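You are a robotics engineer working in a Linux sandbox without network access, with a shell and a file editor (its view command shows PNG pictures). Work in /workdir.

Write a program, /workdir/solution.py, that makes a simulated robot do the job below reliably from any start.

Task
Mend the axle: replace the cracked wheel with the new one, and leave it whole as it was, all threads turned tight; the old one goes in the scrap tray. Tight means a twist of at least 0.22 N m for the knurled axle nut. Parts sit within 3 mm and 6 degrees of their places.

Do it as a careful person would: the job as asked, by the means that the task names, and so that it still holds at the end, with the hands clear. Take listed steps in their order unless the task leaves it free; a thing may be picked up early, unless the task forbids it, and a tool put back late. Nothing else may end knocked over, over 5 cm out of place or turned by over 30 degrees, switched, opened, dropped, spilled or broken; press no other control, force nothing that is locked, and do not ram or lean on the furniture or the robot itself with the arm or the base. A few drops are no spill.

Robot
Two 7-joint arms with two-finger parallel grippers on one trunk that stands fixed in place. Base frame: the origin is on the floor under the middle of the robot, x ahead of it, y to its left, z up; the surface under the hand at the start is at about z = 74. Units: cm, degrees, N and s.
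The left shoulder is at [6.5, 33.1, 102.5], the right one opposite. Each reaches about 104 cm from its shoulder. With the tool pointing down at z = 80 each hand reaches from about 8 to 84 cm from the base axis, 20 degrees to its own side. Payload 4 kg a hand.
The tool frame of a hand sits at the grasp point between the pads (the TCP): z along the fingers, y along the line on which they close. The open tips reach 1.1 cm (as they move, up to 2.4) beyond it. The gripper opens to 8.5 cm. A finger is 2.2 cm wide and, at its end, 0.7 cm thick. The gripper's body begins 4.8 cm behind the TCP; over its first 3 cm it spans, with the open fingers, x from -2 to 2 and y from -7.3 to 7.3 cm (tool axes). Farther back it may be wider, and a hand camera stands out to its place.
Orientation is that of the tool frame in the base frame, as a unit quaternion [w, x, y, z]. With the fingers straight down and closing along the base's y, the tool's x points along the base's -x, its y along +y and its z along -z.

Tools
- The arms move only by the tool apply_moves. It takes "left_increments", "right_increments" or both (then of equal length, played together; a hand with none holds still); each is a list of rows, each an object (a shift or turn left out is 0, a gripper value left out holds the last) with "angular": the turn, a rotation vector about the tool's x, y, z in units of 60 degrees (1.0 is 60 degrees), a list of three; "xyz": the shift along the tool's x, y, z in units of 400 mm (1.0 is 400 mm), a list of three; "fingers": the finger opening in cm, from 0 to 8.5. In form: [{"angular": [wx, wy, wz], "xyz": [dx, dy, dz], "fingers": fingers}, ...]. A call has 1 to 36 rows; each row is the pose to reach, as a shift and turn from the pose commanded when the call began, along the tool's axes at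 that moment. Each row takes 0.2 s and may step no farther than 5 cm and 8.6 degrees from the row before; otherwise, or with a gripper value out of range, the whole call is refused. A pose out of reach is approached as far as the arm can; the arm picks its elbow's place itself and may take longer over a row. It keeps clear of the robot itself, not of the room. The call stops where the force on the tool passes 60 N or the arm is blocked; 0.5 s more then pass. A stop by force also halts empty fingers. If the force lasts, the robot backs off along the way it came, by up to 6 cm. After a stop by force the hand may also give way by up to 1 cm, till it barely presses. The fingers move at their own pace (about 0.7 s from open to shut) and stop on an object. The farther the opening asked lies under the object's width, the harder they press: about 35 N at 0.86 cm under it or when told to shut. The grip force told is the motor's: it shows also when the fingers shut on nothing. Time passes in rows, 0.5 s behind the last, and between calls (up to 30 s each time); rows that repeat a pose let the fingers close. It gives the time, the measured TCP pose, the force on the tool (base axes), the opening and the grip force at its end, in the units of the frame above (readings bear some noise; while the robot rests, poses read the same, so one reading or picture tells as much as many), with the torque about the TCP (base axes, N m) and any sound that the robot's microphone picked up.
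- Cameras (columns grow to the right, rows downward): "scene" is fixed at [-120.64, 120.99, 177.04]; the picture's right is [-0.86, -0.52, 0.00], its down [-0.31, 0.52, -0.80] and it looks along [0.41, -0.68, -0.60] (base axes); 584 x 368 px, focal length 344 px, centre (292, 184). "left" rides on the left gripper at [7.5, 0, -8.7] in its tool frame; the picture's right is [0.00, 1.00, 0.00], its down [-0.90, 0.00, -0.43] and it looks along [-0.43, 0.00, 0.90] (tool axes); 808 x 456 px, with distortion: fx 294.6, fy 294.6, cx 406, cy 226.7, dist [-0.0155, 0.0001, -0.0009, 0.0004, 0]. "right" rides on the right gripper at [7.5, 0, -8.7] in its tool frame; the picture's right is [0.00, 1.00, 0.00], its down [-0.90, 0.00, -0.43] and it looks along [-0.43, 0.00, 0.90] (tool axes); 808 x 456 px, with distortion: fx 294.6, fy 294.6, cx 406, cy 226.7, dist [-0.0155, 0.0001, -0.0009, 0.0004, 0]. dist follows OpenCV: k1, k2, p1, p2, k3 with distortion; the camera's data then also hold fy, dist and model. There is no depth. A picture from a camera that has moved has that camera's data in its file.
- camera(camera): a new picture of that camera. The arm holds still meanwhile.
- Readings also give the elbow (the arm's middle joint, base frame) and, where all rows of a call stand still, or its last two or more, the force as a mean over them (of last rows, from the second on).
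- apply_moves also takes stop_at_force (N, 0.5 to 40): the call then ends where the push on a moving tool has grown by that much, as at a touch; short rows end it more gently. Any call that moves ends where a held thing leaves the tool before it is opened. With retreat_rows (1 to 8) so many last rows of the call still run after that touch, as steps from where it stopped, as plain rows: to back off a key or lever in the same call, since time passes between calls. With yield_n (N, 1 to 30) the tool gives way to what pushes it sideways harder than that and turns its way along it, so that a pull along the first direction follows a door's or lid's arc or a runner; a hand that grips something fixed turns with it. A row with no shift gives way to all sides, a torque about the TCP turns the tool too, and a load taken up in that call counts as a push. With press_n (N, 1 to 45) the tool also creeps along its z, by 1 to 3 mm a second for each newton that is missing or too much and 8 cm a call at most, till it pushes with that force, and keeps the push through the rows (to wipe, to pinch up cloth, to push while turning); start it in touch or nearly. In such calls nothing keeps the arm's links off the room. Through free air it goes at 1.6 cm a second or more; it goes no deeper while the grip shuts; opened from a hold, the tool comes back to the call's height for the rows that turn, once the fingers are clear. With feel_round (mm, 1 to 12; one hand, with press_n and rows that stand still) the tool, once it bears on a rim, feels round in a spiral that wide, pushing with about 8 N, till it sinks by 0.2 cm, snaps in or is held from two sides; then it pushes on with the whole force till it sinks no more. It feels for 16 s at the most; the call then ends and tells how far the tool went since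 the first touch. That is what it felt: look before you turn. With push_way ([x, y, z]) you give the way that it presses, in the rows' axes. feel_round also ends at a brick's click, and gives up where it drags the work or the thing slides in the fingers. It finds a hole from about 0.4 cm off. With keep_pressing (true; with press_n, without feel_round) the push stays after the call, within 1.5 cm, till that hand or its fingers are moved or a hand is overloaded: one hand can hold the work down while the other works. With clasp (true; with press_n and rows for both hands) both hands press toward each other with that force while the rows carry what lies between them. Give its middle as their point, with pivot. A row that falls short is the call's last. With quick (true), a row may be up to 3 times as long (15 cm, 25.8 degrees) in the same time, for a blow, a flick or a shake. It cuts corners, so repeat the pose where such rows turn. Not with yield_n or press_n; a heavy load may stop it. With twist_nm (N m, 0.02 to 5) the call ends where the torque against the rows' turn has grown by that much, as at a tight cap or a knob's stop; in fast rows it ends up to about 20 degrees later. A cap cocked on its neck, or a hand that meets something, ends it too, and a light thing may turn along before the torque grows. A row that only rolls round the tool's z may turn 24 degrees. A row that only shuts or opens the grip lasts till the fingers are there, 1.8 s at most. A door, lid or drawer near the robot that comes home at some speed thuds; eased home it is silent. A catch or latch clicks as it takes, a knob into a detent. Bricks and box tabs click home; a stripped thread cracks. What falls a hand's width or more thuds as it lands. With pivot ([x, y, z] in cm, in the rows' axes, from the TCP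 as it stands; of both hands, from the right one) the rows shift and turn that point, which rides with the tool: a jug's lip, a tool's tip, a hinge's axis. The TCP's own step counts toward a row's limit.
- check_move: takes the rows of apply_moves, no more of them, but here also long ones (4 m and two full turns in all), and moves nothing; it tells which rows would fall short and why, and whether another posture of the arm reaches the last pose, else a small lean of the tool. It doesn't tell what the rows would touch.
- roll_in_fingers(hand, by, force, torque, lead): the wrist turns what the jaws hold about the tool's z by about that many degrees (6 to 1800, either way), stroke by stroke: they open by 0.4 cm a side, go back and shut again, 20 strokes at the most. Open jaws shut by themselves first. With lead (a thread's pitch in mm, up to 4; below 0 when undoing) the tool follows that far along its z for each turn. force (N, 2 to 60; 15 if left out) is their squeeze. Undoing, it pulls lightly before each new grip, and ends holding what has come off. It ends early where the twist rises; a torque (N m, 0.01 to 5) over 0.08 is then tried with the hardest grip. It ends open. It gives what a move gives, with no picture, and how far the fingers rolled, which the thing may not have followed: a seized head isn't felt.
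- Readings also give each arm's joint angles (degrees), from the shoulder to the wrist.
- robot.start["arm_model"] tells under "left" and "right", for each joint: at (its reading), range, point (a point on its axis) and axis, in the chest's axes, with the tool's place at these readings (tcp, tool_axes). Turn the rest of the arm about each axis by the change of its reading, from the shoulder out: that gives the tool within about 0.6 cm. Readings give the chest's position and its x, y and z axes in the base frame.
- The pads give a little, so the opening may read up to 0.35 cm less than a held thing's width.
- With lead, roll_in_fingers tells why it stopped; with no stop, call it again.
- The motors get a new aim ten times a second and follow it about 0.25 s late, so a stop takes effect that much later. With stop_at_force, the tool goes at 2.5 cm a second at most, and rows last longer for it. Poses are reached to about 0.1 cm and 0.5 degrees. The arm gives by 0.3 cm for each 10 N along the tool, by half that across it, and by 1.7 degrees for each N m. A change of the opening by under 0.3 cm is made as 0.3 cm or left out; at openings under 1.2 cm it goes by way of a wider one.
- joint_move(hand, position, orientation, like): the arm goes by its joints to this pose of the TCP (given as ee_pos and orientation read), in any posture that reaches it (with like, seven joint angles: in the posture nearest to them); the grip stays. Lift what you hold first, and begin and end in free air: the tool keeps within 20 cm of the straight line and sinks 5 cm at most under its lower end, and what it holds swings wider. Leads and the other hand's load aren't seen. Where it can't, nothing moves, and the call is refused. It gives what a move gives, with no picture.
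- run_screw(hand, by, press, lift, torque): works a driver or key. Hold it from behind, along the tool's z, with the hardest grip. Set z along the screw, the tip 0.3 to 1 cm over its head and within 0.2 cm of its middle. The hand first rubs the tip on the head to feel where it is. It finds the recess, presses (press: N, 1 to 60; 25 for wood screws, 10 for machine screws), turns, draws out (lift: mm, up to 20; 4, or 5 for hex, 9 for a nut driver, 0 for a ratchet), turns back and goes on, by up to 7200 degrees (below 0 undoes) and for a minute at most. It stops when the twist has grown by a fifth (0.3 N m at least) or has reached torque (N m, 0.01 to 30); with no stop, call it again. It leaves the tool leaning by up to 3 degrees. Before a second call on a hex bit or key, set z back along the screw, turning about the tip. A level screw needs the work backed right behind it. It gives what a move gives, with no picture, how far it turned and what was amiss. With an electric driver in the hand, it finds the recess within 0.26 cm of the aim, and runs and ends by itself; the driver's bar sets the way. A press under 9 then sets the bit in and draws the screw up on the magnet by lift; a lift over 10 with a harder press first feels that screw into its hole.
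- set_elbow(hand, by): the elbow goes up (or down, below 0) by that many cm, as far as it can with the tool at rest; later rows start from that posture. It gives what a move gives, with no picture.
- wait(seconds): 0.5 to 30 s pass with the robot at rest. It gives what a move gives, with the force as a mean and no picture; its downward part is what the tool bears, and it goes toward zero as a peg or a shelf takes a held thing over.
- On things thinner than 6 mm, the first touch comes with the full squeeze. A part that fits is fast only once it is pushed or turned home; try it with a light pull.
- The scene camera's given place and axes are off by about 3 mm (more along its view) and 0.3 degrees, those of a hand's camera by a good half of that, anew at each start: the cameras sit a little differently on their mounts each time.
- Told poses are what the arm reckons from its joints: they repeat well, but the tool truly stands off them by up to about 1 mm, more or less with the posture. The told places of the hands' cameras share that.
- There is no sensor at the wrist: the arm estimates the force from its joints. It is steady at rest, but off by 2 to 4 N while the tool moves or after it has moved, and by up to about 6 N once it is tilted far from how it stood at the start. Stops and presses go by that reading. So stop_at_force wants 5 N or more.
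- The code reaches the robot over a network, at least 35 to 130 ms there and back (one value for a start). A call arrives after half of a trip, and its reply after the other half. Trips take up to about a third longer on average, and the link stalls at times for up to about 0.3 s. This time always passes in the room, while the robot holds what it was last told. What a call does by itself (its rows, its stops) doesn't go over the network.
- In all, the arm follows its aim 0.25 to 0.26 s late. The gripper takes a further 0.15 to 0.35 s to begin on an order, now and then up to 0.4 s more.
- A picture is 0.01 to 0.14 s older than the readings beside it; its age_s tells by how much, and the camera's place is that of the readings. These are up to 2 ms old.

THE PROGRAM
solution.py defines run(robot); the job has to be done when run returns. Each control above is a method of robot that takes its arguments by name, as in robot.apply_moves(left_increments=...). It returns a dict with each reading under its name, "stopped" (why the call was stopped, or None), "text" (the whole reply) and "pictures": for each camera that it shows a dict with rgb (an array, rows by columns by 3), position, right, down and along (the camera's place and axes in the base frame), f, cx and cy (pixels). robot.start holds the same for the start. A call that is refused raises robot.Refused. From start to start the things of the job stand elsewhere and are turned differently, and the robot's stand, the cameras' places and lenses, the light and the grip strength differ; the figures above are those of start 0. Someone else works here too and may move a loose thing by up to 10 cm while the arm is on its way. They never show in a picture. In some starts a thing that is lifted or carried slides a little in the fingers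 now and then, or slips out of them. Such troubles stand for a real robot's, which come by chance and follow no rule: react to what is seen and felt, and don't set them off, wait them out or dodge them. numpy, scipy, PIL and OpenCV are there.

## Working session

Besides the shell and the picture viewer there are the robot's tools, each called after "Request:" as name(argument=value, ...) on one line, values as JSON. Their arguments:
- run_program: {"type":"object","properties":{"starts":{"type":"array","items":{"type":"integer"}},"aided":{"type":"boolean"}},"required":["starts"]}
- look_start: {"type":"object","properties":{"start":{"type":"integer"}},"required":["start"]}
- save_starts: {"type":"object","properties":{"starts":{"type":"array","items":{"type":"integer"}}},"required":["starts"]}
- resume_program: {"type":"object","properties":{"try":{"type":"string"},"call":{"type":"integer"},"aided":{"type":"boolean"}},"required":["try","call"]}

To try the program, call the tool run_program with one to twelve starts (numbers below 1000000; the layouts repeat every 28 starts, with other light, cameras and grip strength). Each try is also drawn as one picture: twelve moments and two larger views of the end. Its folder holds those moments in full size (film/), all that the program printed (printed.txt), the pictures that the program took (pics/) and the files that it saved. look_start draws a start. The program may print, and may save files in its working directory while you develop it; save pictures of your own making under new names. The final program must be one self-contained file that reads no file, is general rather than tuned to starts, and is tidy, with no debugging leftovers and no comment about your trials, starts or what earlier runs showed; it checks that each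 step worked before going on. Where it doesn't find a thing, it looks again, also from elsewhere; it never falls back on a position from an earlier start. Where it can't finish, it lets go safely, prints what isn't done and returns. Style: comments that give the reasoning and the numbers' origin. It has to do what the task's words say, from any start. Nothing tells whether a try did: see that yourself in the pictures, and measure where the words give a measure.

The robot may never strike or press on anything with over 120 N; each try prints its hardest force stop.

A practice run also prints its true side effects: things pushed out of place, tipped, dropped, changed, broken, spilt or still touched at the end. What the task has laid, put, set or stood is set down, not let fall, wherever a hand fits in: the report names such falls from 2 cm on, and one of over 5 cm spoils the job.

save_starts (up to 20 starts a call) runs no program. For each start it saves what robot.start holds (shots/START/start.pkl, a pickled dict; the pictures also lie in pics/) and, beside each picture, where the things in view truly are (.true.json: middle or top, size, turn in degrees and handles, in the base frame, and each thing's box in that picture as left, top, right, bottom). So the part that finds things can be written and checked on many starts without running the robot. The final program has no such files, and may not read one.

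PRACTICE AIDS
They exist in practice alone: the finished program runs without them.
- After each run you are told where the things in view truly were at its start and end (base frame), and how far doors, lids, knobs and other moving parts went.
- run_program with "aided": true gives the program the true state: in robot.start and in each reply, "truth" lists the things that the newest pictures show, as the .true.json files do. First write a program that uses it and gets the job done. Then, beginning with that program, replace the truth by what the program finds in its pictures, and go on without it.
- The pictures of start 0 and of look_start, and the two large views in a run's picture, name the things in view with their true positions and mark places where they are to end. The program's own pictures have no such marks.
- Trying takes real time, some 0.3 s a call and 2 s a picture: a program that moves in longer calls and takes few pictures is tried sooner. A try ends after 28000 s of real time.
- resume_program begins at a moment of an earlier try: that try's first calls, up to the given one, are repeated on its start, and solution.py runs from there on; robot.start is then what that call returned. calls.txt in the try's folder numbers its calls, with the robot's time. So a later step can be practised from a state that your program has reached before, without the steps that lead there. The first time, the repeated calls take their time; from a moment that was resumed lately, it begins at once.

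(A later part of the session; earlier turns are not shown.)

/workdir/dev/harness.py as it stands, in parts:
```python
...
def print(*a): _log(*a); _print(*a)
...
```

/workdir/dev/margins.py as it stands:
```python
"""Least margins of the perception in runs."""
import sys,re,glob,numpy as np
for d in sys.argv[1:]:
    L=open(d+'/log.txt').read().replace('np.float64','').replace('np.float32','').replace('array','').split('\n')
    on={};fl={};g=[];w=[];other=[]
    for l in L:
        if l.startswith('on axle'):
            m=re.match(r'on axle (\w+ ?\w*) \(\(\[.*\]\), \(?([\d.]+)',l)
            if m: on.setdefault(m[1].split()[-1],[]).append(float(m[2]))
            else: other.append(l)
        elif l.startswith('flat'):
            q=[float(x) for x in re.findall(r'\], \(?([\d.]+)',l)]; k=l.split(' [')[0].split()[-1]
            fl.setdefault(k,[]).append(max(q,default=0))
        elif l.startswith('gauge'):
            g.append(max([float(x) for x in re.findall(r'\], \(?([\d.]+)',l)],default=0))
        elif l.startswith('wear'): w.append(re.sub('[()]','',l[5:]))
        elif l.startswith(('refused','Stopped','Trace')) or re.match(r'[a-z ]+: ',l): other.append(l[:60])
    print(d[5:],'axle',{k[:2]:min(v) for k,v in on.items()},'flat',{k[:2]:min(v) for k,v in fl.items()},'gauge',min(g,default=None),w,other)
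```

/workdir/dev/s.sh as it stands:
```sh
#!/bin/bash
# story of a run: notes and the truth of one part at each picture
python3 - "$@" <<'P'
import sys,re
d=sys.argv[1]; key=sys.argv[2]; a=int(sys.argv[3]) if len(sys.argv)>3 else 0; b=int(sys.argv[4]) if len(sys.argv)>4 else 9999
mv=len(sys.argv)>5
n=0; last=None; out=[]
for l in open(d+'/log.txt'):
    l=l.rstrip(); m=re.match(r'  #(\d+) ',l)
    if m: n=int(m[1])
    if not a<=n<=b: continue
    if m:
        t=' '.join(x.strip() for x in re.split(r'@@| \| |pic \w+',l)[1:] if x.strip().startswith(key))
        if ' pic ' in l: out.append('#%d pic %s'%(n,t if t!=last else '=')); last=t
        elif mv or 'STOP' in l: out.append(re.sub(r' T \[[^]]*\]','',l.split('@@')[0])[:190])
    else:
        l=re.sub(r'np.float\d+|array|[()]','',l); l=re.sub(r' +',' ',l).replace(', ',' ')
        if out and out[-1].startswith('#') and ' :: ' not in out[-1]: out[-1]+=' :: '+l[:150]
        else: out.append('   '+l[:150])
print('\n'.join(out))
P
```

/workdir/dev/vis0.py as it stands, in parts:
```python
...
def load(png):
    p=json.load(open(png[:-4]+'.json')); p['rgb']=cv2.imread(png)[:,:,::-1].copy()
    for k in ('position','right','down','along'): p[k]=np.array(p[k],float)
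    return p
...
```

Request:
run_program(starts=[100,101,102,105,107,108,110,112,114,115,117,119], aided=true)

```text
start 100: the program ran to its end; ended at 663 s after 225 calls; force stops 0; side effects: none; picture: runs/036_start100/film.png
truly, at the start (base frame, cm): wheel middle [60.0, 17.0, 77.8], turned -90.0 degrees; wheel middle [57.0, 32.4, 76.2], turned 177.0 degrees; wheel middle [60.0, 17.0, 91.0], turned -90.0 degrees; brass axle washer middle [60.0, 17.0, 93.4], turned -90.0 degrees; knurled axle nut middle [60.0, 17.0, 94.5], turned -90.0 degrees; cracked wheel middle [60.0, 17.0, 84.4], turned -90.0 degrees; scrap tray top [84.3, -11.2, 74.4], turned -51.0 degrees
truly, at the end (base frame, cm): wheel middle [60.0, 17.0, 77.8], turned -90.0 degrees; wheel middle [57.0, 32.4, 76.2], turned 177.0 degrees; axle spacer middle [28.1, 7.1, 75.1], turned -91.0 degrees; wheel middle [49.0, -8.9, 76.2], turned -119.0 degrees; brass axle washer middle [38.9, 27.0, 74.2], turned -83.0 degrees; knurled axle nut middle [37.0, 6.0, 74.8], turned -101.0 degrees; cracked wheel middle [60.0, 17.0, 84.4], turned -89.0 degrees; blue clutch puck middle [55.5, 65.5, 75.9], turned -180.0 degrees; blue clutch puck middle [55.5, 70.3, 75.9], turned -180.0 degrees; red clutch puck middle [55.5, 75.1, 75.9], turned -180.0 degrees; blue clutch puck middle [55.5, 79.9, 75.9], turned -180.0 degrees
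upper spacer: something lies under it
upper spacer: something lies under it
upper spacer: something lies under it
upper spacer: something lies under it
upper spacer: something lies under it
upper spacer: something lies under it
upper spacer: the left arm doesn't reach there
upper spacer: the left arm doesn't reach there
upper spacer: the left arm doesn't reach there
upper spacer: the left arm doesn't reach there
upper spacer: it slipped out of the fingers
upper spacer: the left arm doesn't reach there
upper spacer: the left arm doesn't reach there
upper spacer: the left arm doesn't reach there
upper spacer: the left arm doesn't reach there
upper spacer: the left arm doesn't reach there
upper spacer: the left arm doesn't reach there
upper spacer: the left arm doesn't reach there
upper spacer: the left arm doesn't reach there
Stopped, since the upper spacer couldn't be put in its place. Not done: take off what sits on the cracked wheel; scrap the cracked wheel; fit the new wheel; build up the stack; make sure that the nut is tight.
calls 225 real 275

start 101: the program ran to its end; ended at 722 s after 306 calls; force stops 0; side effects: none; picture: runs/036_start101/film.png
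truly, at the start (base frame, cm): wheel middle [65.0, 2.0, 77.8], turned -90.0 degrees; wheel middle [74.2, 22.3, 76.2], turned 62.0 degrees; wheel middle [65.0, 2.0, 91.0], turned -90.0 degrees; brass axle washer middle [65.0, 2.0, 93.4], turned -90.0 degrees; knurled axle nut middle [65.0, 2.0, 94.5], turned -90.0 degrees; cracked wheel middle [65.0, 2.0, 84.4], turned -90.0 degrees; scrap tray top [77.2, -24.0, 74.4], turned -81.0 degrees
truly, at the end (base frame, cm): wheel middle [65.0, 2.0, 77.8], turned -90.0 degrees; wheel middle [65.0, 2.0, 84.4], turned 42.0 degrees; wheel middle [65.0, 2.0, 90.9], turned -91.0 degrees; brass axle washer middle [65.0, 1.9, 93.4], turned -88.0 degrees; knurled axle nut middle [65.0, 2.0, 94.4], turned -58.0 degrees; cracked wheel middle [77.4, -24.0, 76.6], turned -113.0 degrees; blue clutch puck middle [60.5, 50.5, 75.9], turned -180.0 degrees; blue clutch puck middle [60.5, 55.3, 75.9], turned -180.0 degrees; red clutch puck middle [60.5, 60.1, 75.9], turned -180.0 degrees; blue clutch puck middle [60.5, 64.9, 75.9], turned -180.0 degrees; red clutch puck middle [60.5, 69.7, 75.9], turned -180.0 degrees; red clutch puck middle [60.5, 74.5, 75.9], turned -180.0 degrees; knurled clutch nut middle [71.0, 63.0, 74.8], turned -90.0 degrees
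nut: it slipped out of the fingers
nut: twist 0.28 N m
The axle is mended.
calls 306 real 350

start 102: the program ran to its end; ended at 604 s after 251 calls; force stops 0; side effects: none; picture: runs/036_start102/film.png
truly, at the start (base frame, cm): wheel middle [65.0, -8.0, 77.8], turned -90.0 degrees; wheel middle [55.8, 9.8, 76.2], turned 33.0 degrees; wheel middle [65.0, -8.0, 91.0], turned -90.0 degrees; brass axle washer middle [65.0, -8.0, 93.4], turned -90.0 degrees; knurled axle nut middle [65.0, -8.0, 94.5], turned -90.0 degrees; cracked wheel middle [65.0, -8.0, 84.4], turned -90.0 degrees; scrap tray top [66.8, -28.7, 74.4], turned -104.0 degrees
truly, at the end (base frame, cm): wheel middle [65.0, -8.0, 77.8], turned -90.0 degrees; wheel middle [65.0, -8.0, 84.4], turned 21.0 degrees; wheel middle [65.0, -8.0, 90.9], turned -92.0 degrees; knurled axle nut middle [65.0, -8.0, 94.4], turned -159.0 degrees; cracked wheel middle [66.8, -28.8, 76.6], turned -108.0 degrees; scrap tray top [66.8, -28.7, 74.4], turned -104.0 degrees; blue clutch puck middle [60.5, 45.3, 75.9], turned -180.0 degrees; blue clutch puck middle [60.5, 40.5, 75.9], turned -180.0 degrees
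nut: twist 0.42 N m
The axle is mended.
calls 251 real 274

start 105: the program ran to its end; ended at 650 s after 265 calls; force stops 0; side effects: none; picture: runs/036_start105/film.png
truly, at the start (base frame, cm): wheel middle [60.0, -13.0, 77.8], turned -90.0 degrees; wheel middle [66.9, 21.0, 76.2], turned 173.0 degrees; wheel middle [60.0, -13.0, 91.0], turned -90.0 degrees; brass axle washer middle [60.0, -13.0, 93.4], turned -90.0 degrees; knurled axle nut middle [60.0, -13.0, 94.5], turned -90.0 degrees; cracked wheel middle [60.0, -13.0, 84.4], turned -90.0 degrees; scrap tray top [64.1, -32.9, 74.4], turned -91.0 degrees
truly, at the end (base frame, cm): wheel middle [60.0, -13.0, 77.8], turned -90.0 degrees; wheel middle [60.0, -13.0, 84.4], turned 133.0 degrees; wheel middle [60.0, -13.0, 90.9], turned -92.0 degrees; cracked wheel middle [64.1, -32.7, 76.6], turned -109.0 degrees; scrap tray top [64.1, -32.9, 74.4], turned -91.0 degrees; scrap tray middle [64.1, -32.9, 75.4], turned -91.0 degrees
new wheel: the fingers missed it
nut: twist 0.31 N m
The axle is mended.
calls 265 real 293

start 107: the program ran to its end; ended at 799 s after 345 calls; force stops 0; side effects: none; picture: runs/036_start107/film.png
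truly, at the start (base frame, cm): wheel middle [60.0, 2.0, 77.8], turned -90.0 degrees; wheel middle [61.3, 25.9, 76.2], turned 63.0 degrees; wheel middle [60.0, 2.0, 91.0], turned -90.0 degrees; brass axle washer middle [60.0, 2.0, 93.4], turned -90.0 degrees; knurled axle nut middle [60.0, 2.0, 94.5], turned -90.0 degrees; cracked wheel middle [60.0, 2.0, 84.4], turned -90.0 degrees; scrap tray top [64.3, -27.2, 74.4], turned -85.0 degrees; scrap tray middle [64.3, -27.2, 75.4], turned -85.0 degrees
truly, at the end (base frame, cm): wheel middle [60.0, 2.0, 77.8], turned -90.0 degrees; wheel middle [60.0, 2.0, 84.4], turned 41.0 degrees; wheel middle [60.0, 2.1, 90.9], turned -92.0 degrees; brass axle washer middle [60.0, 1.9, 93.4], turned -88.0 degrees; knurled axle nut middle [60.0, 2.0, 94.4], turned -32.0 degrees; cracked wheel middle [64.3, -27.2, 76.6], turned -117.0 degrees; scrap tray top [64.3, -27.2, 74.4], turned -85.0 degrees; blue clutch puck middle [55.5, 50.5, 75.9], turned -180.0 degrees; blue clutch puck middle [55.5, 55.3, 75.9], turned -180.0 degrees; red clutch puck middle [55.5, 60.1, 75.9], turned -180.0 degrees; blue clutch puck middle [55.5, 64.9, 75.9], turned -180.0 degrees; red clutch puck middle [55.5, 69.7, 75.9], turned -180.0 degrees; red clutch puck middle [55.5, 74.5, 75.9], turned -180.0 degrees; knurled clutch nut middle [66.0, 63.0, 74.8], turned -90.0 degrees
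nut: it slipped out of the fingers
new wheel: the fingers missed it
washer: it slipped out of the fingers
nut: it slipped out of the fingers
nut: twist 0.55 N m
The axle is mended.
calls 345 real 368

start 108: the program ran to its end; ended at 20 s after 3 calls; force stops 0; side effects: none; picture: runs/036_start108/film.png
truly, at the start (base frame, cm): wheel middle [70.0, 27.0, 77.8], turned -90.0 degrees; wheel middle [60.3, 45.2, 76.2], turned 117.0 degrees; wheel middle [70.0, 27.0, 91.0], turned -90.0 degrees; brass axle washer middle [70.0, 27.0, 93.4], turned -90.0 degrees; knurled axle nut middle [70.0, 27.0, 94.5], turned -90.0 degrees; cracked wheel middle [70.0, 27.0, 84.4], turned -90.0 degrees; scrap tray top [91.1, -0.9, 74.4], turned -99.0 degrees
truly, at the end (base frame, cm): wheel middle [70.0, 27.0, 77.8], turned -90.0 degrees; wheel middle [60.3, 45.2, 76.2], turned 117.0 degrees; wheel middle [70.0, 27.0, 91.0], turned -90.0 degrees; brass axle washer middle [70.0, 27.0, 93.4], turned -90.0 degrees; knurled axle nut middle [70.0, 27.0, 94.5], turned -90.0 degrees; cracked wheel middle [70.0, 27.0, 84.4], turned -90.0 degrees; scrap tray top [91.1, -0.9, 74.4], turned -99.0 degrees
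Stopped, since the left arm doesn't reach there. Not done: take off what sits on the cracked wheel; scrap the cracked wheel; fit the new wheel; build up the stack; make sure that the nut is tight.
calls 3 real 5

start 110: the program ran to its end; ended at 591 s after 244 calls; force stops 0; side effects: none; picture: runs/036_start110/film.png
truly, at the start (base frame, cm): wheel middle [60.0, -3.0, 77.8], turned -90.0 degrees; wheel middle [63.8, 33.2, 76.2], turned -102.0 degrees; wheel middle [60.0, -3.0, 91.0], turned -90.0 degrees; brass axle washer middle [60.0, -3.0, 93.4], turned -90.0 degrees; knurled axle nut middle [60.0, -3.0, 94.5], turned -90.0 degrees; cracked wheel middle [60.0, -3.0, 84.4], turned -90.0 degrees; scrap tray top [74.7, -30.2, 74.4], turned -85.0 degrees
truly, at the end (base frame, cm): wheel middle [60.0, -3.0, 77.8], turned -90.0 degrees; wheel middle [60.0, -3.0, 84.4], turned -138.0 degrees; wheel middle [60.0, -3.0, 90.9], turned -92.0 degrees; cracked wheel middle [74.6, -30.3, 76.6], turned -117.0 degrees; scrap tray top [74.7, -30.2, 74.4], turned -85.0 degrees; blue clutch puck middle [55.5, 50.3, 75.9], turned -180.0 degrees; red clutch puck middle [55.5, 55.1, 75.9], turned -180.0 degrees; blue clutch puck middle [55.5, 45.5, 75.9], turned -180.0 degrees; blue clutch puck middle [55.5, 59.9, 75.9], turned -180.0 degrees; red clutch puck middle [55.5, 64.7, 75.9], turned -180.0 degrees; red clutch puck middle [55.5, 69.5, 75.9], turned -180.0 degrees; knurled clutch nut middle [66.0, 58.0, 74.8], turned -90.0 degrees; stepped steel collar middle [66.0, 69.0, 74.9], turned -90.0 degrees
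nut: twist 0.34 N m
The axle is mended.
calls 244 real 280

start 112: the program ran to its end; ended at 620 s after 250 calls; force stops 0; side effects: none; picture: runs/036_start112/film.png
truly, at the start (base frame, cm): wheel middle [60.0, 17.0, 77.8], turned -90.0 degrees; wheel middle [50.6, 36.4, 76.2], turned 62.0 degrees; wheel middle [60.0, 17.0, 91.0], turned -90.0 degrees; brass axle washer middle [60.0, 17.0, 93.4], turned -90.0 degrees; knurled axle nut middle [60.0, 17.0, 94.5], turned -90.0 degrees; cracked wheel middle [60.0, 17.0, 84.4], turned -90.0 degrees; scrap tray top [81.0, -13.6, 74.4], turned -117.0 degrees
truly, at the end (base frame, cm): wheel middle [60.0, 17.0, 77.8], turned -90.0 degrees; wheel middle [60.0, 17.0, 84.4], turned 28.0 degrees; wheel middle [60.0, 17.0, 90.9], turned -92.0 degrees; brass axle washer middle [60.0, 16.9, 93.4], turned -93.0 degrees; knurled axle nut middle [60.0, 17.0, 94.4], turned -162.0 degrees; cracked wheel middle [81.2, -13.7, 76.6], turned -118.0 degrees; blue clutch puck middle [55.5, 65.5, 75.9], turned -180.0 degrees; blue clutch puck middle [55.5, 70.3, 75.9], turned -180.0 degrees; red clutch puck middle [55.5, 75.1, 75.9], turned -180.0 degrees; blue clutch puck middle [55.5, 79.9, 75.9], turned -180.0 degrees
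nut: twist 0.45 N m
The axle is mended.
calls 250 real 285

start 114: the program ran to its end; ended at 630 s after 261 calls; force stops 0; side effects: none; picture: runs/036_start114/film.png
truly, at the start (base frame, cm): wheel middle [65.0, -8.0, 77.8], turned -90.0 degrees; wheel middle [68.9, 26.1, 76.2], turned 75.0 degrees; wheel middle [65.0, -8.0, 91.0], turned -90.0 degrees; brass axle washer middle [65.0, -8.0, 93.4], turned -90.0 degrees; knurled axle nut middle [65.0, -8.0, 94.5], turned -90.0 degrees; cracked wheel middle [65.0, -8.0, 84.4], turned -90.0 degrees; scrap tray top [88.5, -27.6, 74.4], turned -92.0 degrees
truly, at the end (base frame, cm): wheel middle [65.0, -8.0, 77.8], turned -90.0 degrees; wheel middle [65.0, -8.0, 84.4], turned 52.0 degrees; axle spacer middle [65.0, -8.0, 87.7], turned -90.0 degrees; wheel middle [65.0, -8.0, 90.9], turned -91.0 degrees; cracked wheel middle [88.8, -27.8, 76.6], turned -103.0 degrees; scrap tray top [88.5, -27.6, 74.4], turned -92.0 degrees; blue clutch puck middle [60.5, 45.3, 75.9], turned -180.0 degrees; blue clutch puck middle [60.5, 40.5, 75.9], turned -180.0 degrees
nut: twist 0.29 N m
The axle is mended.
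calls 261 real 287

start 115: the program ran to its end; ended at 624 s after 244 calls; force stops 0; side effects: none; picture: runs/036_start115/film.png
truly, at the start (base frame, cm): wheel middle [65.0, -8.0, 77.8], turned -90.0 degrees; wheel middle [60.0, 12.7, 76.2], turned -179.0 degrees; wheel middle [65.0, -8.0, 91.0], turned -90.0 degrees; brass axle washer middle [65.0, -8.0, 93.4], turned -90.0 degrees; knurled axle nut middle [65.0, -8.0, 94.5], turned -90.0 degrees; cracked wheel middle [65.0, -8.0, 84.4], turned -90.0 degrees; scrap tray top [72.7, -38.8, 74.4], turned -104.0 degrees
truly, at the end (base frame, cm): wheel middle [65.0, -8.0, 77.8], turned -90.0 degrees; wheel middle [65.0, -7.9, 84.4], turned 166.0 degrees; axle spacer middle [65.0, -7.9, 87.7], turned -91.0 degrees; wheel middle [65.0, -7.9, 90.9], turned -92.0 degrees; cracked wheel middle [72.9, -38.5, 76.6], turned -117.0 degrees; scrap tray top [72.7, -38.8, 74.4], turned -104.0 degrees; blue clutch puck middle [60.5, 45.3, 75.9], turned -180.0 degrees; blue clutch puck middle [60.5, 40.5, 75.9], turned -180.0 degrees
nut: twist 0.33 N m
The axle is mended.
calls 244 real 285

start 117: the program ran to its end; ended at 601 s after 253 calls; force stops 0; side effects: none; picture: runs/036_start117/film.png
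truly, at the start (base frame, cm): wheel middle [60.0, 7.0, 77.8], turned -90.0 degrees; wheel middle [58.9, 31.5, 76.2], turned -142.0 degrees; wheel middle [60.0, 7.0, 91.0], turned -90.0 degrees; brass axle washer middle [60.0, 7.0, 93.4], turned -90.0 degrees; knurled axle nut middle [60.0, 7.0, 94.5], turned -90.0 degrees; cracked wheel middle [60.0, 7.0, 84.4], turned -90.0 degrees; scrap tray top [82.3, -16.7, 74.4], turned -125.0 degrees
truly, at the end (base frame, cm): wheel middle [60.0, 7.0, 77.8], turned -90.0 degrees; axle spacer middle [60.0, 7.0, 81.1], turned -90.0 degrees; wheel middle [60.0, 7.1, 84.4], turned -168.0 degrees; wheel middle [60.0, 7.0, 90.9], turned -91.0 degrees; brass axle washer middle [60.1, 7.0, 93.4], turned -91.0 degrees; knurled axle nut middle [60.0, 7.0, 94.4], turned -171.0 degrees; cracked wheel middle [82.3, -16.8, 76.6], turned -114.0 degrees; blue clutch puck middle [55.5, 55.5, 75.9], turned -180.0 degrees; blue clutch puck middle [55.5, 60.3, 75.9], turned -180.0 degrees; red clutch puck middle [55.5, 65.1, 75.9], turned -180.0 degrees; blue clutch puck middle [55.5, 69.9, 75.9], turned -180.0 degrees; red clutch puck middle [55.5, 74.7, 75.9], turned -180.0 degrees; knurled clutch nut middle [66.0, 68.0, 74.8], turned -90.0 degrees; red clutch puck middle [55.5, 79.5, 75.9], turned -180.0 degrees
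nut: twist 0.43 N m
The axle is mended.
calls 253 real 278

start 119: the program ran to its end; ended at 764 s after 328 calls; force stops 0; side effects: none; picture: runs/036_start119/film.png
truly, at the start (base frame, cm): wheel middle [65.0, 12.0, 77.8], turned -90.0 degrees; wheel middle [69.7, 29.0, 76.2], turned 154.0 degrees; wheel middle [65.0, 12.0, 91.0], turned -90.0 degrees; brass axle washer middle [65.0, 12.0, 93.4], turned -90.0 degrees; knurled axle nut middle [65.0, 12.0, 94.5], turned -90.0 degrees; cracked wheel middle [65.0, 12.0, 84.4], turned -90.0 degrees; scrap tray top [82.6, -21.1, 74.4], turned -90.0 degrees
truly, at the end (base frame, cm): wheel middle [65.0, 12.0, 77.8], turned -90.0 degrees; wheel middle [65.0, 12.1, 84.4], turned 137.0 degrees; wheel middle [65.0, 12.0, 90.9], turned -91.0 degrees; brass axle washer middle [65.1, 12.0, 93.4], turned -100.0 degrees; knurled axle nut middle [65.0, 12.0, 94.4], turned -155.0 degrees; cracked wheel middle [82.7, -20.9, 76.6], turned -115.0 degrees; scrap tray top [82.6, -21.1, 74.4], turned -90.0 degrees; blue clutch puck middle [60.5, 60.5, 75.9], turned -180.0 degrees; blue clutch puck middle [60.5, 65.3, 75.9], turned -180.0 degrees; red clutch puck middle [60.5, 70.1, 75.9], turned -180.0 degrees; blue clutch puck middle [60.5, 74.9, 75.9], turned -180.0 degrees
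washer: it slipped out of the fingers
washer: it slipped out of the fingers
nut: twist 0.34 N m
The axle is mended.
calls 328 real 355
```

```bash
cd /workdir; sed -E 's/@@.*//' runs/036_start108/log.txt | cut -c1-330; cat runs/036_start108/calls.txt | cut -c1-200; echo; dev/s.sh runs/036_start100 spacer 86 170 m | cut -c1-200
```

```text
  #1 t3 l n18  [43.99, 37.33, 111.63] F [0.7, 1.1, 2.4] T [-0.25, 0.21, -0.06] w 8.52 g 0.0 J [41, 51, 121, 84, -48, 117, -175]  
Stopped, since the left arm doesn't reach there. Not done: take off what sits on the cracked wheel; scrap the cracked wheel; fit the new wheel; build up the stack; make sure that the nut is tight.
  #2 t13 l n0 {'hand': 'left'} [44.02, 52.04, 108.02] F [1.5, 0.7, 0.1] T [-0.26, 0.36, -0.15] w 8.52 g 0.1 J [-16, 15, 14, 81, -3, 83, 5]  
  #3 t20 r n0 {'hand': 'right'} [44.04, -52.03, 108.0] F [0.6, 0.4, -0.9] T [-0.04, 0.34, 0.13] w 8.52 g 0.0 J [-16, 15, 14, 82, -4, 82, 5]  
1 3.0 s apply_moves
2 12.8 s joint_move
3 20.1 s joint_move

  #86 t255 l n14 {'stop_at_force': 6.0} [48.48, -8.7, 79.72] F [-0.2, 0.5, -2.9] w 3.96 g 34.2 J [83, 52, 45, 113, 54, -15, -94] STOP stopped in row 14 (left hand): the force on the tool cha
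  #87 t256 l n1  [48.49, -8.66, 79.73] F [0.2, 0.1, -0.7] w 5.59 g 0.0 J [83, 52, 45, 113, 54, -15, -93]  
  #88 t257 l n3  [48.49, -8.73, 84.57] F [-0.7, 0.8, -1.1] w 5.59 g 0.1 J [77, 41, 35, 111, 62, -4, -95]  
#89 pic  :: flat top wheel [[49.0 -8.87 78.37] 1.0 0.3]
  #90 t260 l n6  [48.45, -8.67, 100.2] F [0.6, 0.8, -0.4] w 5.59 g 0.1 J [47, 22, -7, 100, 43, 29, -62]  
  #91 t262 l n10  [50.96, 19.53, 99.64] F [0.2, 0.4, -0.5] w 4.6 g 0.0 J [40, 9, 9, 120, 49, 29, -80]  
#92 pic spacer [60.0, 17.0, 87.7] t0 :: axle fits [[0.01 0.01 0.14] 0.85 [-0.01 0.02 0.22] 0.83 [-0.02 0.02 0.27] 0.83 [0.02 0.05 1.19] 0.57]
   on axle upper spacer [60.05 17.07 88.94] 0.85 0.2
  #93 t265 l n4  [59.48, 16.97, 99.55] F [-0.1, 0.2, -0.6] w 4.6 g 0.1 J [30, 18, 5, 107, 39, 25, -60]  
  #94 t269 l n21 {'stop_at_force': 8.0} [59.42, 17.03, 89.41] F [-0.3, -0.2, -0.2] w 4.6 g 0.0 J [46, 30, 28, 116, 53, 4, -81]  
  #95 t271 l n1  [59.42, 17.01, 89.48] F [-0.2, -0.9, 0.3] w 3.0 g 35.1 J [46, 30, 28, 116, 53, 4, -81]  
  #96 t276 l n21 {'stop_at_force': 15.0} [59.38, 17.02, 99.61] F [0.1, 0.7, -1.6] w 3.0 g 34.7 J [29, 17, 4, 107, 40, 25, -61]  
  #97 t279 l n11  [51.55, 46.64, 99.56] F [-0.2, 0.6, 0.0] w 3.0 g 35.1 J [18, 9, 23, 120, 45, 26, -75]  
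  #98 t281 l n7  [51.73, 46.69, 81.83] F [0.3, -0.2, -1.1] w 3.0 g 34.9 J [38, 50, 60, 132, 46, -23, -93]  
  #99 t284 l n14 {'stop_at_force': 6.0} [51.69, 46.65, 78.24] F [-1.1, 0.4, 0.2] w 2.92 g 34.3 J [38, 58, 59, 133, 40, -29, -92] STOP stopped in row 12 (left hand): the force on the tool cha
  #100 t285 l n5 {'stop_at_force': 6.0} [51.71, 46.65, 78.24] F [-0.8, 0.3, -0.2] w 2.92 g 34.9 J [38, 58, 59, 133, 40, -29, -92] STOP stopped in row 2 (left hand): the force on the tool cha
   upper spacer: something lies under it
  #101 t287 l n8  [51.72, 46.58, 99.65] F [-0.1, 1.1, -0.2] w 2.92 g 35.2 J [21, 10, 27, 120, 43, 25, -73]  
  #102 t292 l n18  [36.41, -2.65, 99.61] F [-0.1, 1.1, 0.3] w 2.92 g 35.1 J [61, 9, -3, 120, 53, 30, -82]  
  #103 t294 l n7  [36.48, -2.65, 81.77] F [-0.3, 0.8, 0.3] w 2.92 g 34.4 J [58, 35, -8, 132, 121, 33, -158]  
  #104 t297 l n13 {'stop_at_force': 6.0} [36.59, -2.66, 78.27] F [-0.4, 1.1, 0.4] w 2.92 g 34.5 J [54, 42, -14, 132, 127, 41, -163] STOP stopped in row 11 (left hand): the force on the tool 
  #105 t298 l n5 {'stop_at_force': 6.0} [36.55, -2.67, 78.27] F [-0.4, 0.7, 0.4] w 2.92 g 35.2 J [54, 42, -14, 132, 127, 41, -163] STOP stopped in row 3 (left hand): the force on the tool ch
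   upper spacer: something lies under it
  #106 t301 l n8  [36.39, -2.63, 99.66] F [-0.6, -0.1, -0.7] w 2.92 g 35.0 J [47, 10, -20, 119, 56, 33, -86]  
  #107 t302 l n6  [27.74, -12.62, 99.56] F [0.4, 1.8, 0.2] w 2.92 g 34.6 J [53, 13, -26, 116, 57, 30, -78]  
  #108 t305 l n7  [27.68, -12.44, 81.8] F [-0.4, 0.4, -0.5] w 2.92 g 34.3 J [56, 39, -26, 127, 120, 39, -142]  
  #109 t308 l n13 {'stop_at_force': 6.0} [27.68, -12.48, 78.27] F [-0.6, 0.9, 1.2] w 2.92 g 34.8 J [55, 46, -28, 128, 127, 45, -148] STOP stopped in row 11 (left hand): the force on the tool
  #110 t309 l n5 {'stop_at_force': 6.0} [27.74, -12.54, 78.27] F [-0.2, 1.1, 0.7] w 2.92 g 35.1 J [55, 46, -28, 128, 127, 45, -148] STOP stopped in row 2 (left hand): the force on the tool c
   upper spacer: something lies under it
  #111 t312 l n8  [27.66, -12.5, 99.61] F [0.3, 0.1, -1.5] w 2.92 g 35.2 J [44, 15, -38, 116, 63, 33, -82]  
  #112 t315 l n12  [39.47, 14.02, 99.73] F [-1.5, 0.4, 0.0] w 2.92 g 35.0 J [33, 5, -24, 125, 53, 48, -104]  
  #113 t317 l n7  [39.48, 13.91, 81.79] F [-1.0, 0.4, 0.1] w 2.92 g 34.9 J [43, 35, -18, 139, 101, 46, -166]  
  #114 t320 l n13 {'stop_at_force': 6.0} [39.52, 13.89, 78.22] F [-1.4, -0.6, 1.1] w 2.92 g 34.8 J [40, 44, -22, 139, 108, 53, -174] STOP stopped in row 11 (left hand): the force on the tool
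  #115 t321 l n4 {'stop_at_force': 6.0} [39.51, 13.89, 78.22] F [-0.9, -0.3, 1.0] w 2.92 g 35.3 J [40, 44, -22, 139, 108, 53, -174] STOP stopped in row 2 (left hand): the force on the tool c
   upper spacer: something lies under it
  #116 t323 l n8  [39.49, 14.01, 99.66] F [-0.6, 0.4, -0.3] w 2.92 g 35.3 J [19, 6, -39, 125, 55, 49, -106]  
  #117 t326 l n8  [43.67, 35.73, 99.56] F [1.1, -0.2, -1.2] w 2.92 g 34.9 J [2, 4, -22, 127, 53, 47, -106]  
  #118 t328 l n7  [43.62, 35.57, 81.82] F [-0.6, 0.3, -0.6] w 2.92 g 35.4 J [11, 35, -16, 140, 101, 45, -167]  
  #119 t331 l n13 {'stop_at_force': 6.0} [43.57, 35.61, 78.47] F [0.1, 0.4, 0.5] w 2.92 g 34.5 J [7, 43, -21, 140, 108, 52, -175] STOP stopped in row 10 (left hand): the force on the tool ch
  #120 t332 l n5 {'stop_at_force': 6.0} [43.64, 35.6, 78.46] F [0.8, -0.7, 0.5] w 2.92 g 35.2 J [5, 44, -24, 140, 107, 54, -174] STOP stopped in row 3 (left hand): the force on the tool chan
   upper spacer: something lies under it
  #121 t334 l n8  [43.6, 35.54, 99.63] F [-0.1, 0.1, -0.5] w 2.92 g 34.3 J [-17, 6, -44, 126, 55, 50, -107]  
  #122 t336 l n6  [36.86, 46.56, 99.67] F [0.0, 0.0, -0.3] w 2.92 g 34.7 J [-26, 0, -34, 130, 50, 49, -106]  
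  #123 t340 l n7  [36.95, 46.54, 81.89] F [-0.1, 0.8, 0.4] w 2.92 g 34.9 J [-37, 76, -85, 145, 91, 114, -170]  
  #124 t342 l n14 {'stop_at_force': 6.0} [37.04, 46.55, 79.21] F [0.6, -0.3, 0.9] w 2.92 g 34.4 J [-36, 82, -82, 145, 96, 117, -172]  
   upper spacer: something lies under it
  #125 t344 l n8  [37.03, 46.49, 99.67] F [0.6, 0.1, -0.2] w 2.92 g 34.9 J [-59, 40, -104, 129, 68, 96, -136]  
  #126 t348 l n15  [27.34, 7.26, 99.62] F [-0.1, -0.5, -0.5] w 2.92 g 35.0 J [0, 18, -96, 131, 63, 67, -122]  
  #127 t351 l n7  [27.5, 6.95, 82.89] F [-0.1, -0.5, -0.1] w 2.92 g 34.9 J [35, 72, -86, 145, 90, 110, -168]  
   upper spacer: the left arm doesn't reach there
  #128 t354 l n7  [27.49, 6.91, 99.65] F [0.1, 0.8, -1.3] w 2.92 g 34.8 J [14, 42, -107, 130, 69, 98, -136]  
  #129 t355 l n3  [27.44, 6.97, 105.65] F [0.0, -0.2, -0.4] w 2.92 g 34.8 J [5, 36, -114, 122, 64, 98, -124]  
   refused it found no way there; nothing moved
  #131 t359 l n17  [44.18, 51.96, 108.1] F [-0.2, -0.2, 0.2] w 2.92 g 35.1 J [-69, 46, -97, 80, 47, 102, -43]  
  #132 t363 l n17  [27.22, 7.09, 99.73] F [-0.1, 1.7, 0.1] w 2.92 g 34.5 J [-67, 1, -145, 131, 52, 46, -103]  
  #133 t369 l n7  [27.59, 6.98, 82.95] F [0.5, 0.2, 0.6] w 2.92 g 35.1 J [35, 72, -86, 144, 90, 111, -168]  
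   upper spacer: the left arm doesn't reach there
  #134 t372 l n7  [27.57, 6.93, 99.64] F [-1.2, 0.3, -1.3] w 2.92 g 34.7 J [15, 42, -106, 130, 69, 98, -136]  
  #135 t373 l n3  [27.64, 6.99, 105.62] F [-0.3, 1.4, -0.9] w 2.92 g 34.8 J [4, 34, -113, 122, 64, 97, -123]  
   refused it found no way there; nothing moved
  #137 t377 l n16  [44.07, 52.05, 107.98] F [-0.8, -0.8, -0.4] w 2.92 g 34.1 J [-70, 46, -96, 80, 46, 101, -42]  
  #138 t381 l n17  [27.15, 7.24, 99.47] F [0.4, 0.7, -0.4] w 2.92 g 34.6 J [-68, 1, -146, 132, 53, 46, -104]  
  #139 t388 l n7  [27.51, 7.05, 82.86] F [0.0, -0.2, -1.2] w 2.92 g 34.7 J [35, 72, -86, 145, 90, 111, -168]  
   upper spacer: the left arm doesn't reach there
  #140 t390 l n7  [27.51, 6.98, 99.61] F [0.1, -0.2, -0.7] w 2.92 g 35.0 J [14, 41, -106, 130, 69, 97, -136]  
  #141 t391 l n3  [27.52, 7.04, 105.65] F [-0.2, 0.2, -0.2] w 2.92 g 34.7 J [4, 34, -114, 122, 64, 97, -123]  
   refused it found no way there; nothing moved
  #143 t395 l n16  [43.98, 52.05, 108.16] F [-0.3, -0.9, 0.4] w 2.92 g 34.8 J [-70, 45, -96, 79, 46, 101, -42]  
  #144 t399 l n17  [27.38, 7.17, 99.62] F [-0.1, 0.5, 0.6] w 2.92 g 34.5 J [-69, 1, -147, 131, 52, 46, -104]  
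  #145 t406 l n7  [27.5, 6.9, 82.88] F [-0.7, 0.7, -0.3] w 2.92 g 34.9 J [35, 72, -85, 145, 90, 110, -168]  
   upper spacer: the left arm doesn't reach there
  #146 t408 l n7  [27.5, 6.94, 99.64] F [0.1, 0.3, -1.4] w 2.92 g 34.9 J [14, 42, -107, 130, 69, 98, -136]  
  #147 t409 l n3  [27.54, 6.9, 105.65] F [-0.5, 0.0, -1.1] w 2.92 g 35.0 J [4, 34, -114, 122, 64, 96, -123]  
   refused it found no way there; nothing moved
  #149 t411 l n17  [33.59, 23.7, 106.51] F [-0.7, -0.5, -0.4] w 0.0 g 23.4 J [-42, 47, -136, 121, 55, 98, -101] STOP stopped in row 8 (left hand): the held thing left the tool; the commanded
   upper spacer: it slipped out of the fingers
  #150 t413 l n1  [33.6, 23.72, 106.52] F [-0.4, -0.4, -0.6] w 4.56 g 0.0 J [-42, 47, -136, 121, 55, 99, -101]  
  #151 t420 l n0 {'hand': 'left'} [44.03, 52.0, 108.03] F [0.2, -0.2, -0.2] w 4.56 g 0.0 J [-18, 15, 11, 81, -3, 83, 5]  
  #152 t425 l n14  [30.0, 27.56, 107.01] F [-0.6, -1.2, -0.1] w 5.56 g 0.1 J [-4, -20, 1, 121, -15, 66, 54]  
#153 pic spacer [21.1, 15.4, 75.1] t0 :: flat upper spacer [[21.19 15.5 76.2] 0.96 0.0 [21.55 15.78 76.2] 0.57 0.0 [58.83 32.84 76.2] 0.69 0.0 [21.19 15.5 76.2] 0.67 0.0 [58.56 33.41 76.2] 0.
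   guesses [[21.2 15.5 76.2] [-0.0 -0.0 1.0] 0.96]
  #154 t429 l n8  [21.0, 15.79, 100.24] F [-0.9, -0.1, -0.2] w 5.56 g 0.1 J [8, -8, -33, 121, -5, 66, 36]  
  #155 t431 l n5  [21.21, 15.85, 89.36] F [0.1, -0.1, 0.7] w 5.56 g 0.2 J [12, 6, -37, 135, 5, 39, 20]  
#156 pic = :: confirm [21.2 15.5 76.2] eye [ 0.08 -0.29 0.95] -> [[21.19 15.39 76.13] [0.21 -0.57 0.79] 0.96 [21.16 15.48 75.99] [0.01 0.02 1.0] 0.94 [21.18 15.41 7
  #157 t437 l n5  [21.18, 15.85, 100.04] F [0.6, 0.5, -0.7] w 5.56 g 0.1 J [8, -8, -33, 121, -5, 65, 35]  
  #158 t441 l n17  [24.33, -5.08, 100.06] F [-0.6, 0.6, 0.3] w 5.56 g 0.0 J [42, 21, -30, 92, 11, 69, -84]  
  #159 t443 l n5  [24.27, -5.09, 89.27] F [-0.8, -0.2, 0.5] w 5.56 g 0.1 J [45, 28, -27, 103, 15, 51, -88]  
#160 pic = :: agreed [21.12 15.57 75.95] [-0.03 0.05 1. ] 0.86 level [21.15 15.47 76.2 ] 0.85
  #161 t445 l n5  [24.2, -5.05, 100.2] F [-0.5, 1.0, 0.7] w 5.56 g 0.0 J [42, 20, -30, 92, 11, 69, -84]  
  #162 t446 l n3  [24.26, -5.09, 106.02] F [-0.1, -0.4, 0.2] w 5.56 g 0.1 J [42, 18, -30, 84, 9, 79, -82]  
  #163 t452 l n0 {'hand': 'left'} [44.0, 52.1, 108.03] F [0.4, 0.0, 0.1] w 5.56 g 0.1 J [-19, 15, 9, 81, -2, 82, 4]  
  #164 t461 l n17  [10.67, 15.64, 102.28] F [0.6, -0.8, -0.4] w 4.56 g 0.0 J [0, -70, -18, 139, -32, 74, 21]  
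   lay_out left 0.28 [21.49 15.05 76.66] [-0.27 0.33 -0.91] [-0.77 -0.64 0. ] [4.6 -25.003014812082604 [2.30313337e-05 8.75381132e-05 9.99999995e-01]]
  #166 t465 l n13  [21.56, 15.09, 100.15] F [-0.6, -0.4, 0.9] w 4.56 g 0.1 J [-80, -29, -103, 104, -15, 91, 34]  
  #167 t467 l n7  [21.48, 15.06, 81.63] F [0.4, -1.4, 0.9] w 4.56 g 0.1 J [-93, -47, -119, 119, -34, 65, 46]  
  #168 t470 l n10 {'stop_at_force': 8.0} [21.51, 15.03, 76.68] F [-0.1, 0.3, 1.6] w 4.56 g 0.0 J [-96, -53, -124, 120, -40, 59, 50]  
  #169 t471 l n1  [21.53, 15.01, 76.67] F [0.2, 0.1, 1.5] w 3.0 g 35.1 J [-96, -53, -124, 120, -40, 59, 50]  
  #170 t474 l n11 {'stop_at_force': 15.0} [21.52, 14.99, 81.69] F [-0.2, -0.4, 0.6] w 3.0 g 34.3 J [-93, -47, -119, 119, -33, 65, 46]  
```

```bash
cd /workdir; python3 dev/margins.py runs/036*; python3 - <<'E'
import pickle,glob
for s in range(28):
    try: d=pickle.load(open(f'/workdir/shots/{s}/start.pkl','rb'))
    except Exception as e: print(s,e); continue
    print(s,d['left_ee_pos'],d['left_joint angles'],d['right_ee_pos'],d['right_joint angles'])
E
```

```text
036_start100 axle {'nu': 0.93, 'wa': 0.88, 'wh': 1.0, 'sp': 0.85} flat {'nu': 1.0, 'wa': 0.99, 'wh': 1.0, 'sp': 0.96} gauge None ['0.48 0.35'] ['upper spacer: something lies under it', 'upper spacer: something lies under it', 'upper spacer: something lies under it', 'upper spacer: something lies under it', 'upper spacer: something lies under it', 'upper spacer: something lies under it', "upper spacer: the left arm doesn't reach there", 'refused it found no way there; nothing moved', "upper spacer: the left arm doesn't reach there", 'refused it found no way there; nothing moved', "upper spacer: the left arm doesn't reach there", 'refused it found no way there; nothing moved', "upper spacer: the left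 arm doesn't reach there", 'refused it found no way there; nothing moved', 'upper spacer: it slipped out of the fingers', "upper spacer: the left arm doesn't reach there", "upper spacer: the left arm doesn't reach there", "upper spacer: the left arm doesn't reach there", "upper spacer: the left arm doesn't reach there", "upper spacer: the left arm doesn't reach there", "upper spacer: the left arm doesn't reach there", "upper spacer: the left arm doesn't reach there", "upper spacer: the left arm doesn't reach there", "Stopped, since the upper spacer couldn't be put in its place"]
036_start101 axle {'nu': 0.95, 'wa': 0.93, 'wh': 0.76, 'sp': 0.82} flat {'nu': 0.98, 'wa': 1.0, 'wh': 0.96, 'sp': 0} gauge 0.94 ['0.55 0.3', '0.16 0.75'] ['nut: it slipped out of the fingers', 'nut: twist 0.28 N m']
036_start102 axle {'nu': 0.9, 'wa': 0.87, 'wh': 0.8, 'sp': 0.81} flat {'nu': 1.0, 'wa': 0.99, 'wh': 0.98, 'sp': 0.89} gauge 0.89 ['0.55 0.34', '0.21 0.79'] ['nut: twist 0.42 N m']
036_start105 axle {'nu': 0.88, 'wa': 0.91, 'wh': 0.9, 'sp': 0.83} flat {'nu': 0.94, 'wa': 1.0, 'wh': 0.79, 'sp': 0.9} gauge 0.9 ['0.42 0.37', '0.04 0.78'] ['new wheel: the fingers missed it', 'nut: twist 0.31 N m']
036_start107 axle {'nu': 0.94, 'wa': 0.9, 'wh': 0.82, 'sp': 0.8} flat {'nu': 1.0, 'wa': 0.97, 'wh': 0.97, 'sp': 0.94} gauge 0.94 ['0.43 0.36', '0.08 0.79'] ['nut: it slipped out of the fingers', 'on axle nut None', 'new wheel: the fingers missed it', 'washer: it slipped out of the fingers', 'nut: it slipped out of the fingers', 'nut: twist 0.55 N m']
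036_start108 axle {} flat {} gauge None [] ["Stopped, since the left arm doesn't reach there. Not done: t"]
036_start110 axle {'nu': 0.88, 'wa': 0.89, 'wh': 0.78, 'sp': 0.84} flat {'nu': 0.96, 'wa': 0.99, 'wh': 0.96, 'sp': 0.83} gauge 0.93 ['0.52 0.37', '0.21 0.8'] ['nut: twist 0.34 N m']
036_start112 axle {'nu': 0.92, 'wa': 0.85, 'wh': 0.88, 'sp': 0.83} flat {'nu': 1.0, 'wa': 1.0, 'wh': 0.93, 'sp': 0.86} gauge 0.91 ['0.45 0.37', '0.1 0.79'] ['nut: twist 0.45 N m']
036_start114 axle {'nu': 0.89, 'wa': 0.91, 'wh': 0.87, 'sp': 0.86} flat {'nu': 0.98, 'wa': 0.99, 'wh': 0.88, 'sp': 0.82} gauge 0.94 ['0.36 0.38', '-0.03 0.78'] ['nut: twist 0.29 N m']
036_start115 axle {'nu': 0.95, 'wa': 0.81, 'wh': 0.88, 'sp': 0.82} flat {'nu': 0.98, 'wa': 0.99, 'wh': 1.0, 'sp': 1.0} gauge 0.91 ['0.54 0.33', '0.21 0.77'] ['nut: twist 0.33 N m']
036_start117 axle {'nu': 0.87, 'wa': 0.86, 'wh': 0.86, 'sp': 0.84} flat {'nu': 1.0, 'wa': 0.9, 'wh': 0.93, 'sp': 0.86} gauge 0.88 ['0.52 0.33', '0.15 0.79'] ['nut: twist 0.43 N m']
036_start119 axle {'nu': 0.91, 'wa': 0.9, 'wh': 0.76, 'sp': 0.81} flat {'nu': 0.96, 'wa': 0.99, 'wh': 0.99, 'sp': 0.9} gauge 0.93 ['0.44 0.38', '0.11 0.82'] ['washer: it slipped out of the fingers', 'on axle washer None', 'washer: it slipped out of the fingers', 'nut: twist 0.34 N m']
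0 [30.14, 22.58, 124.42] [79.4, -8.4, 45.2, 75.1, 6.4, 110.8, 147.6] [45.33, -7.71, 111.59] [19.7, 22.8, -21.4, 66.6, 8.3, 91.9, 140.7]
1 [37.71, 26.36, 114.39] [-2.8, 1.7, -14.9, 86.9, 0.4, 91.4, 167.9] [35.89, -11.19, 120.49] [33.2, 8.9, -3.4, 67.6, 0.4, 103.5, 143.4]
2 [43.33, 15.35, 111.53] [0.7, 16.5, -34.3, 77.2, 9.2, 88.9, 146.0] [32.53, -18.91, 122.01] [29.7, -0.4, 1.9, 74.9, 0.0, 105.5, 152.3]
3 [44.82, 10.26, 111.52] [16.1, 20.4, -21.9, 70.3, 7.5, 90.7, 143.3] [39.14, -24.16, 115.86] [-42.5, 13.4, -73.3, 80.2, 12.9, 95.7, 150.9]
4 [33.39, 17.32, 122.21] [32.7, 1.7, 3.3, 72.3, -0.1, 105.9, 150.5] [43.36, -15.36, 111.51] [0.1, 16.7, -35.2, 77.2, 9.5, 89.0, 145.8]
5 [39.68, 23.18, 117.52] [-3.9, 6.5, -23.2, 76.5, 2.6, 97.6, 161.2] [44.59, -11.13, 111.5] [12.0, 20.0, -26.7, 71.5, 8.8, 90.5, 142.9]
6 [35.03, 13.7, 120.59] [28.2, 6.0, -6.0, 70.8, 0.6, 103.2, 145.9] [42.77, -16.93, 111.52] [-7.1, 16.2, -42.1, 79.1, 10.8, 88.9, 145.7]
7 [31.06, 21.24, 124.3] [100.2, -10.0, 60.1, 74.0, 9.3, 110.7, 142.8] [37.07, -6.61, 118.79] [39.5, 13.6, -0.9, 64.7, 0.2, 101.6, 139.7]
8 [40.64, 21.51, 115.9] [-0.8, 8.2, -22.9, 77.6, 3.2, 94.8, 158.4] [36.05, -10.8, 117.06] [34.1, 8.5, -2.6, 74.3, 0.3, 97.2, 143.3]
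9 [53.99, 6.38, 114.27] [24.0, 36.5, -14.1, 38.0, 8.7, 106.1, 147.0] [38.77, -24.62, 113.89] [-48.5, 22.6, -91.3, 84.6, 22.6, 95.5, 139.5]
10 [36.05, 10.8, 120.78] [35.8, 9.4, -0.6, 66.3, 0.1, 104.2, 143.6] [32.27, -19.31, 120.99] [54.3, -2.1, 25.6, 78.3, 1.0, 103.7, 151.7]
11 [35.73, 11.81, 119.16] [25.4, 8.2, -12.2, 71.1, 1.7, 100.9, 142.8] [39.24, -23.93, 111.48] [-46.1, 23.1, -88.5, 87.8, 23.1, 91.4, 138.4]
12 [41.84, 19.17, 116.29] [-1.2, 11.7, -29.1, 73.4, 5.7, 96.3, 153.3] [35.03, -13.62, 115.65] [14.2, 5.8, -22.1, 80.6, 2.2, 94.0, 144.0]
13 [38.17, 25.57, 115.33] [-46.0, 8.3, -67.9, 83.2, 7.7, 93.6, 158.9] [35.94, -11.09, 117.26] [32.8, 8.2, -3.9, 74.4, 0.6, 97.4, 143.4]
14 [40.95, 20.96, 115.0] [-6.4, 9.6, -31.1, 78.3, 5.0, 93.4, 155.9] [42.66, -17.18, 111.58] [-2.3, 14.4, -34.3, 79.6, 8.2, 88.4, 148.8]
15 [36.06, 10.59, 116.79] [33.3, 8.8, -4.0, 74.5, 0.6, 96.7, 142.8] [33.88, -16.41, 116.85] [20.3, 1.9, -10.7, 82.2, 0.3, 95.9, 149.1]
16 [31.36, 20.8, 120.27] [37.9, -3.9, 11.3, 81.5, 0.8, 102.3, 153.5] [45.55, -6.4, 111.52] [26.7, 23.3, -12.0, 64.8, 4.8, 92.3, 142.5]
17 [34.63, 14.79, 116.16] [15.6, 4.1, -18.4, 81.3, 1.4, 94.6, 146.3] [35.1, -13.49, 117.1] [31.2, 5.3, -2.9, 78.0, 0.4, 96.8, 146.0]
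18 [36.7, 8.21, 119.72] [35.7, 12.2, -4.3, 64.8, 0.9, 102.9, 140.3] [38.15, -25.76, 117.16] [-42.3, 7.4, -62.9, 79.7, 6.6, 96.9, 160.3]
19 [40.72, 21.43, 116.11] [-3.4, 8.7, -26.4, 76.9, 3.8, 95.3, 157.6] [36.39, -9.6, 115.65] [37.7, 9.6, 0.4, 75.6, -0.1, 94.8, 142.7]
20 [35.74, 11.73, 117.73] [34.0, 7.5, -1.7, 74.3, 0.2, 98.2, 144.4] [40.38, -22.01, 113.56] [-33.9, 15.8, -68.7, 81.9, 14.8, 92.2, 146.6]
21 [36.41, 9.42, 116.32] [33.2, 10.1, -5.6, 73.8, 1.0, 96.2, 141.3] [38.82, -24.74, 117.06] [-42.1, 10.9, -69.1, 78.7, 10.3, 97.2, 154.6]
22 [35.56, 12.41, 117.43] [32.9, 6.6, -2.0, 75.8, 0.2, 97.4, 144.9] [42.15, -18.42, 111.5] [-18.8, 17.7, -56.7, 80.9, 14.7, 89.2, 143.3]
23 [40.15, 22.43, 111.51] [134.5, -32.1, 78.9, 89.0, 31.7, 96.7, 126.5] [43.28, -15.56, 114.0] [4.2, 15.6, -29.3, 73.0, 7.6, 93.3, 147.9]
24 [40.81, 35.96, 111.53] [111.4, -33.2, 75.7, 90.3, 32.4, 97.5, 146.4] [45.85, -3.7, 116.14] [33.5, 26.7, -5.4, 50.5, 2.5, 102.8, 142.2]
25 [34.37, 15.26, 118.53] [27.6, 3.4, -4.5, 77.5, 0.3, 99.1, 147.9] [44.29, -12.49, 111.53] [6.5, 19.4, -32.4, 73.2, 10.2, 90.1, 142.6]
26 [43.47, 14.96, 113.78] [7.8, 15.8, -25.4, 72.7, 6.7, 93.0, 148.1] [41.77, -19.31, 116.15] [-7.1, 12.3, -36.8, 73.9, 7.4, 96.0, 151.8]
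27 [42.01, 18.7, 114.67] [5.5, 11.2, -20.6, 76.2, 3.9, 93.2, 154.5] [35.44, -12.44, 117.78] [33.1, 6.6, -1.9, 75.2, 0.2, 98.2, 145.2]
```

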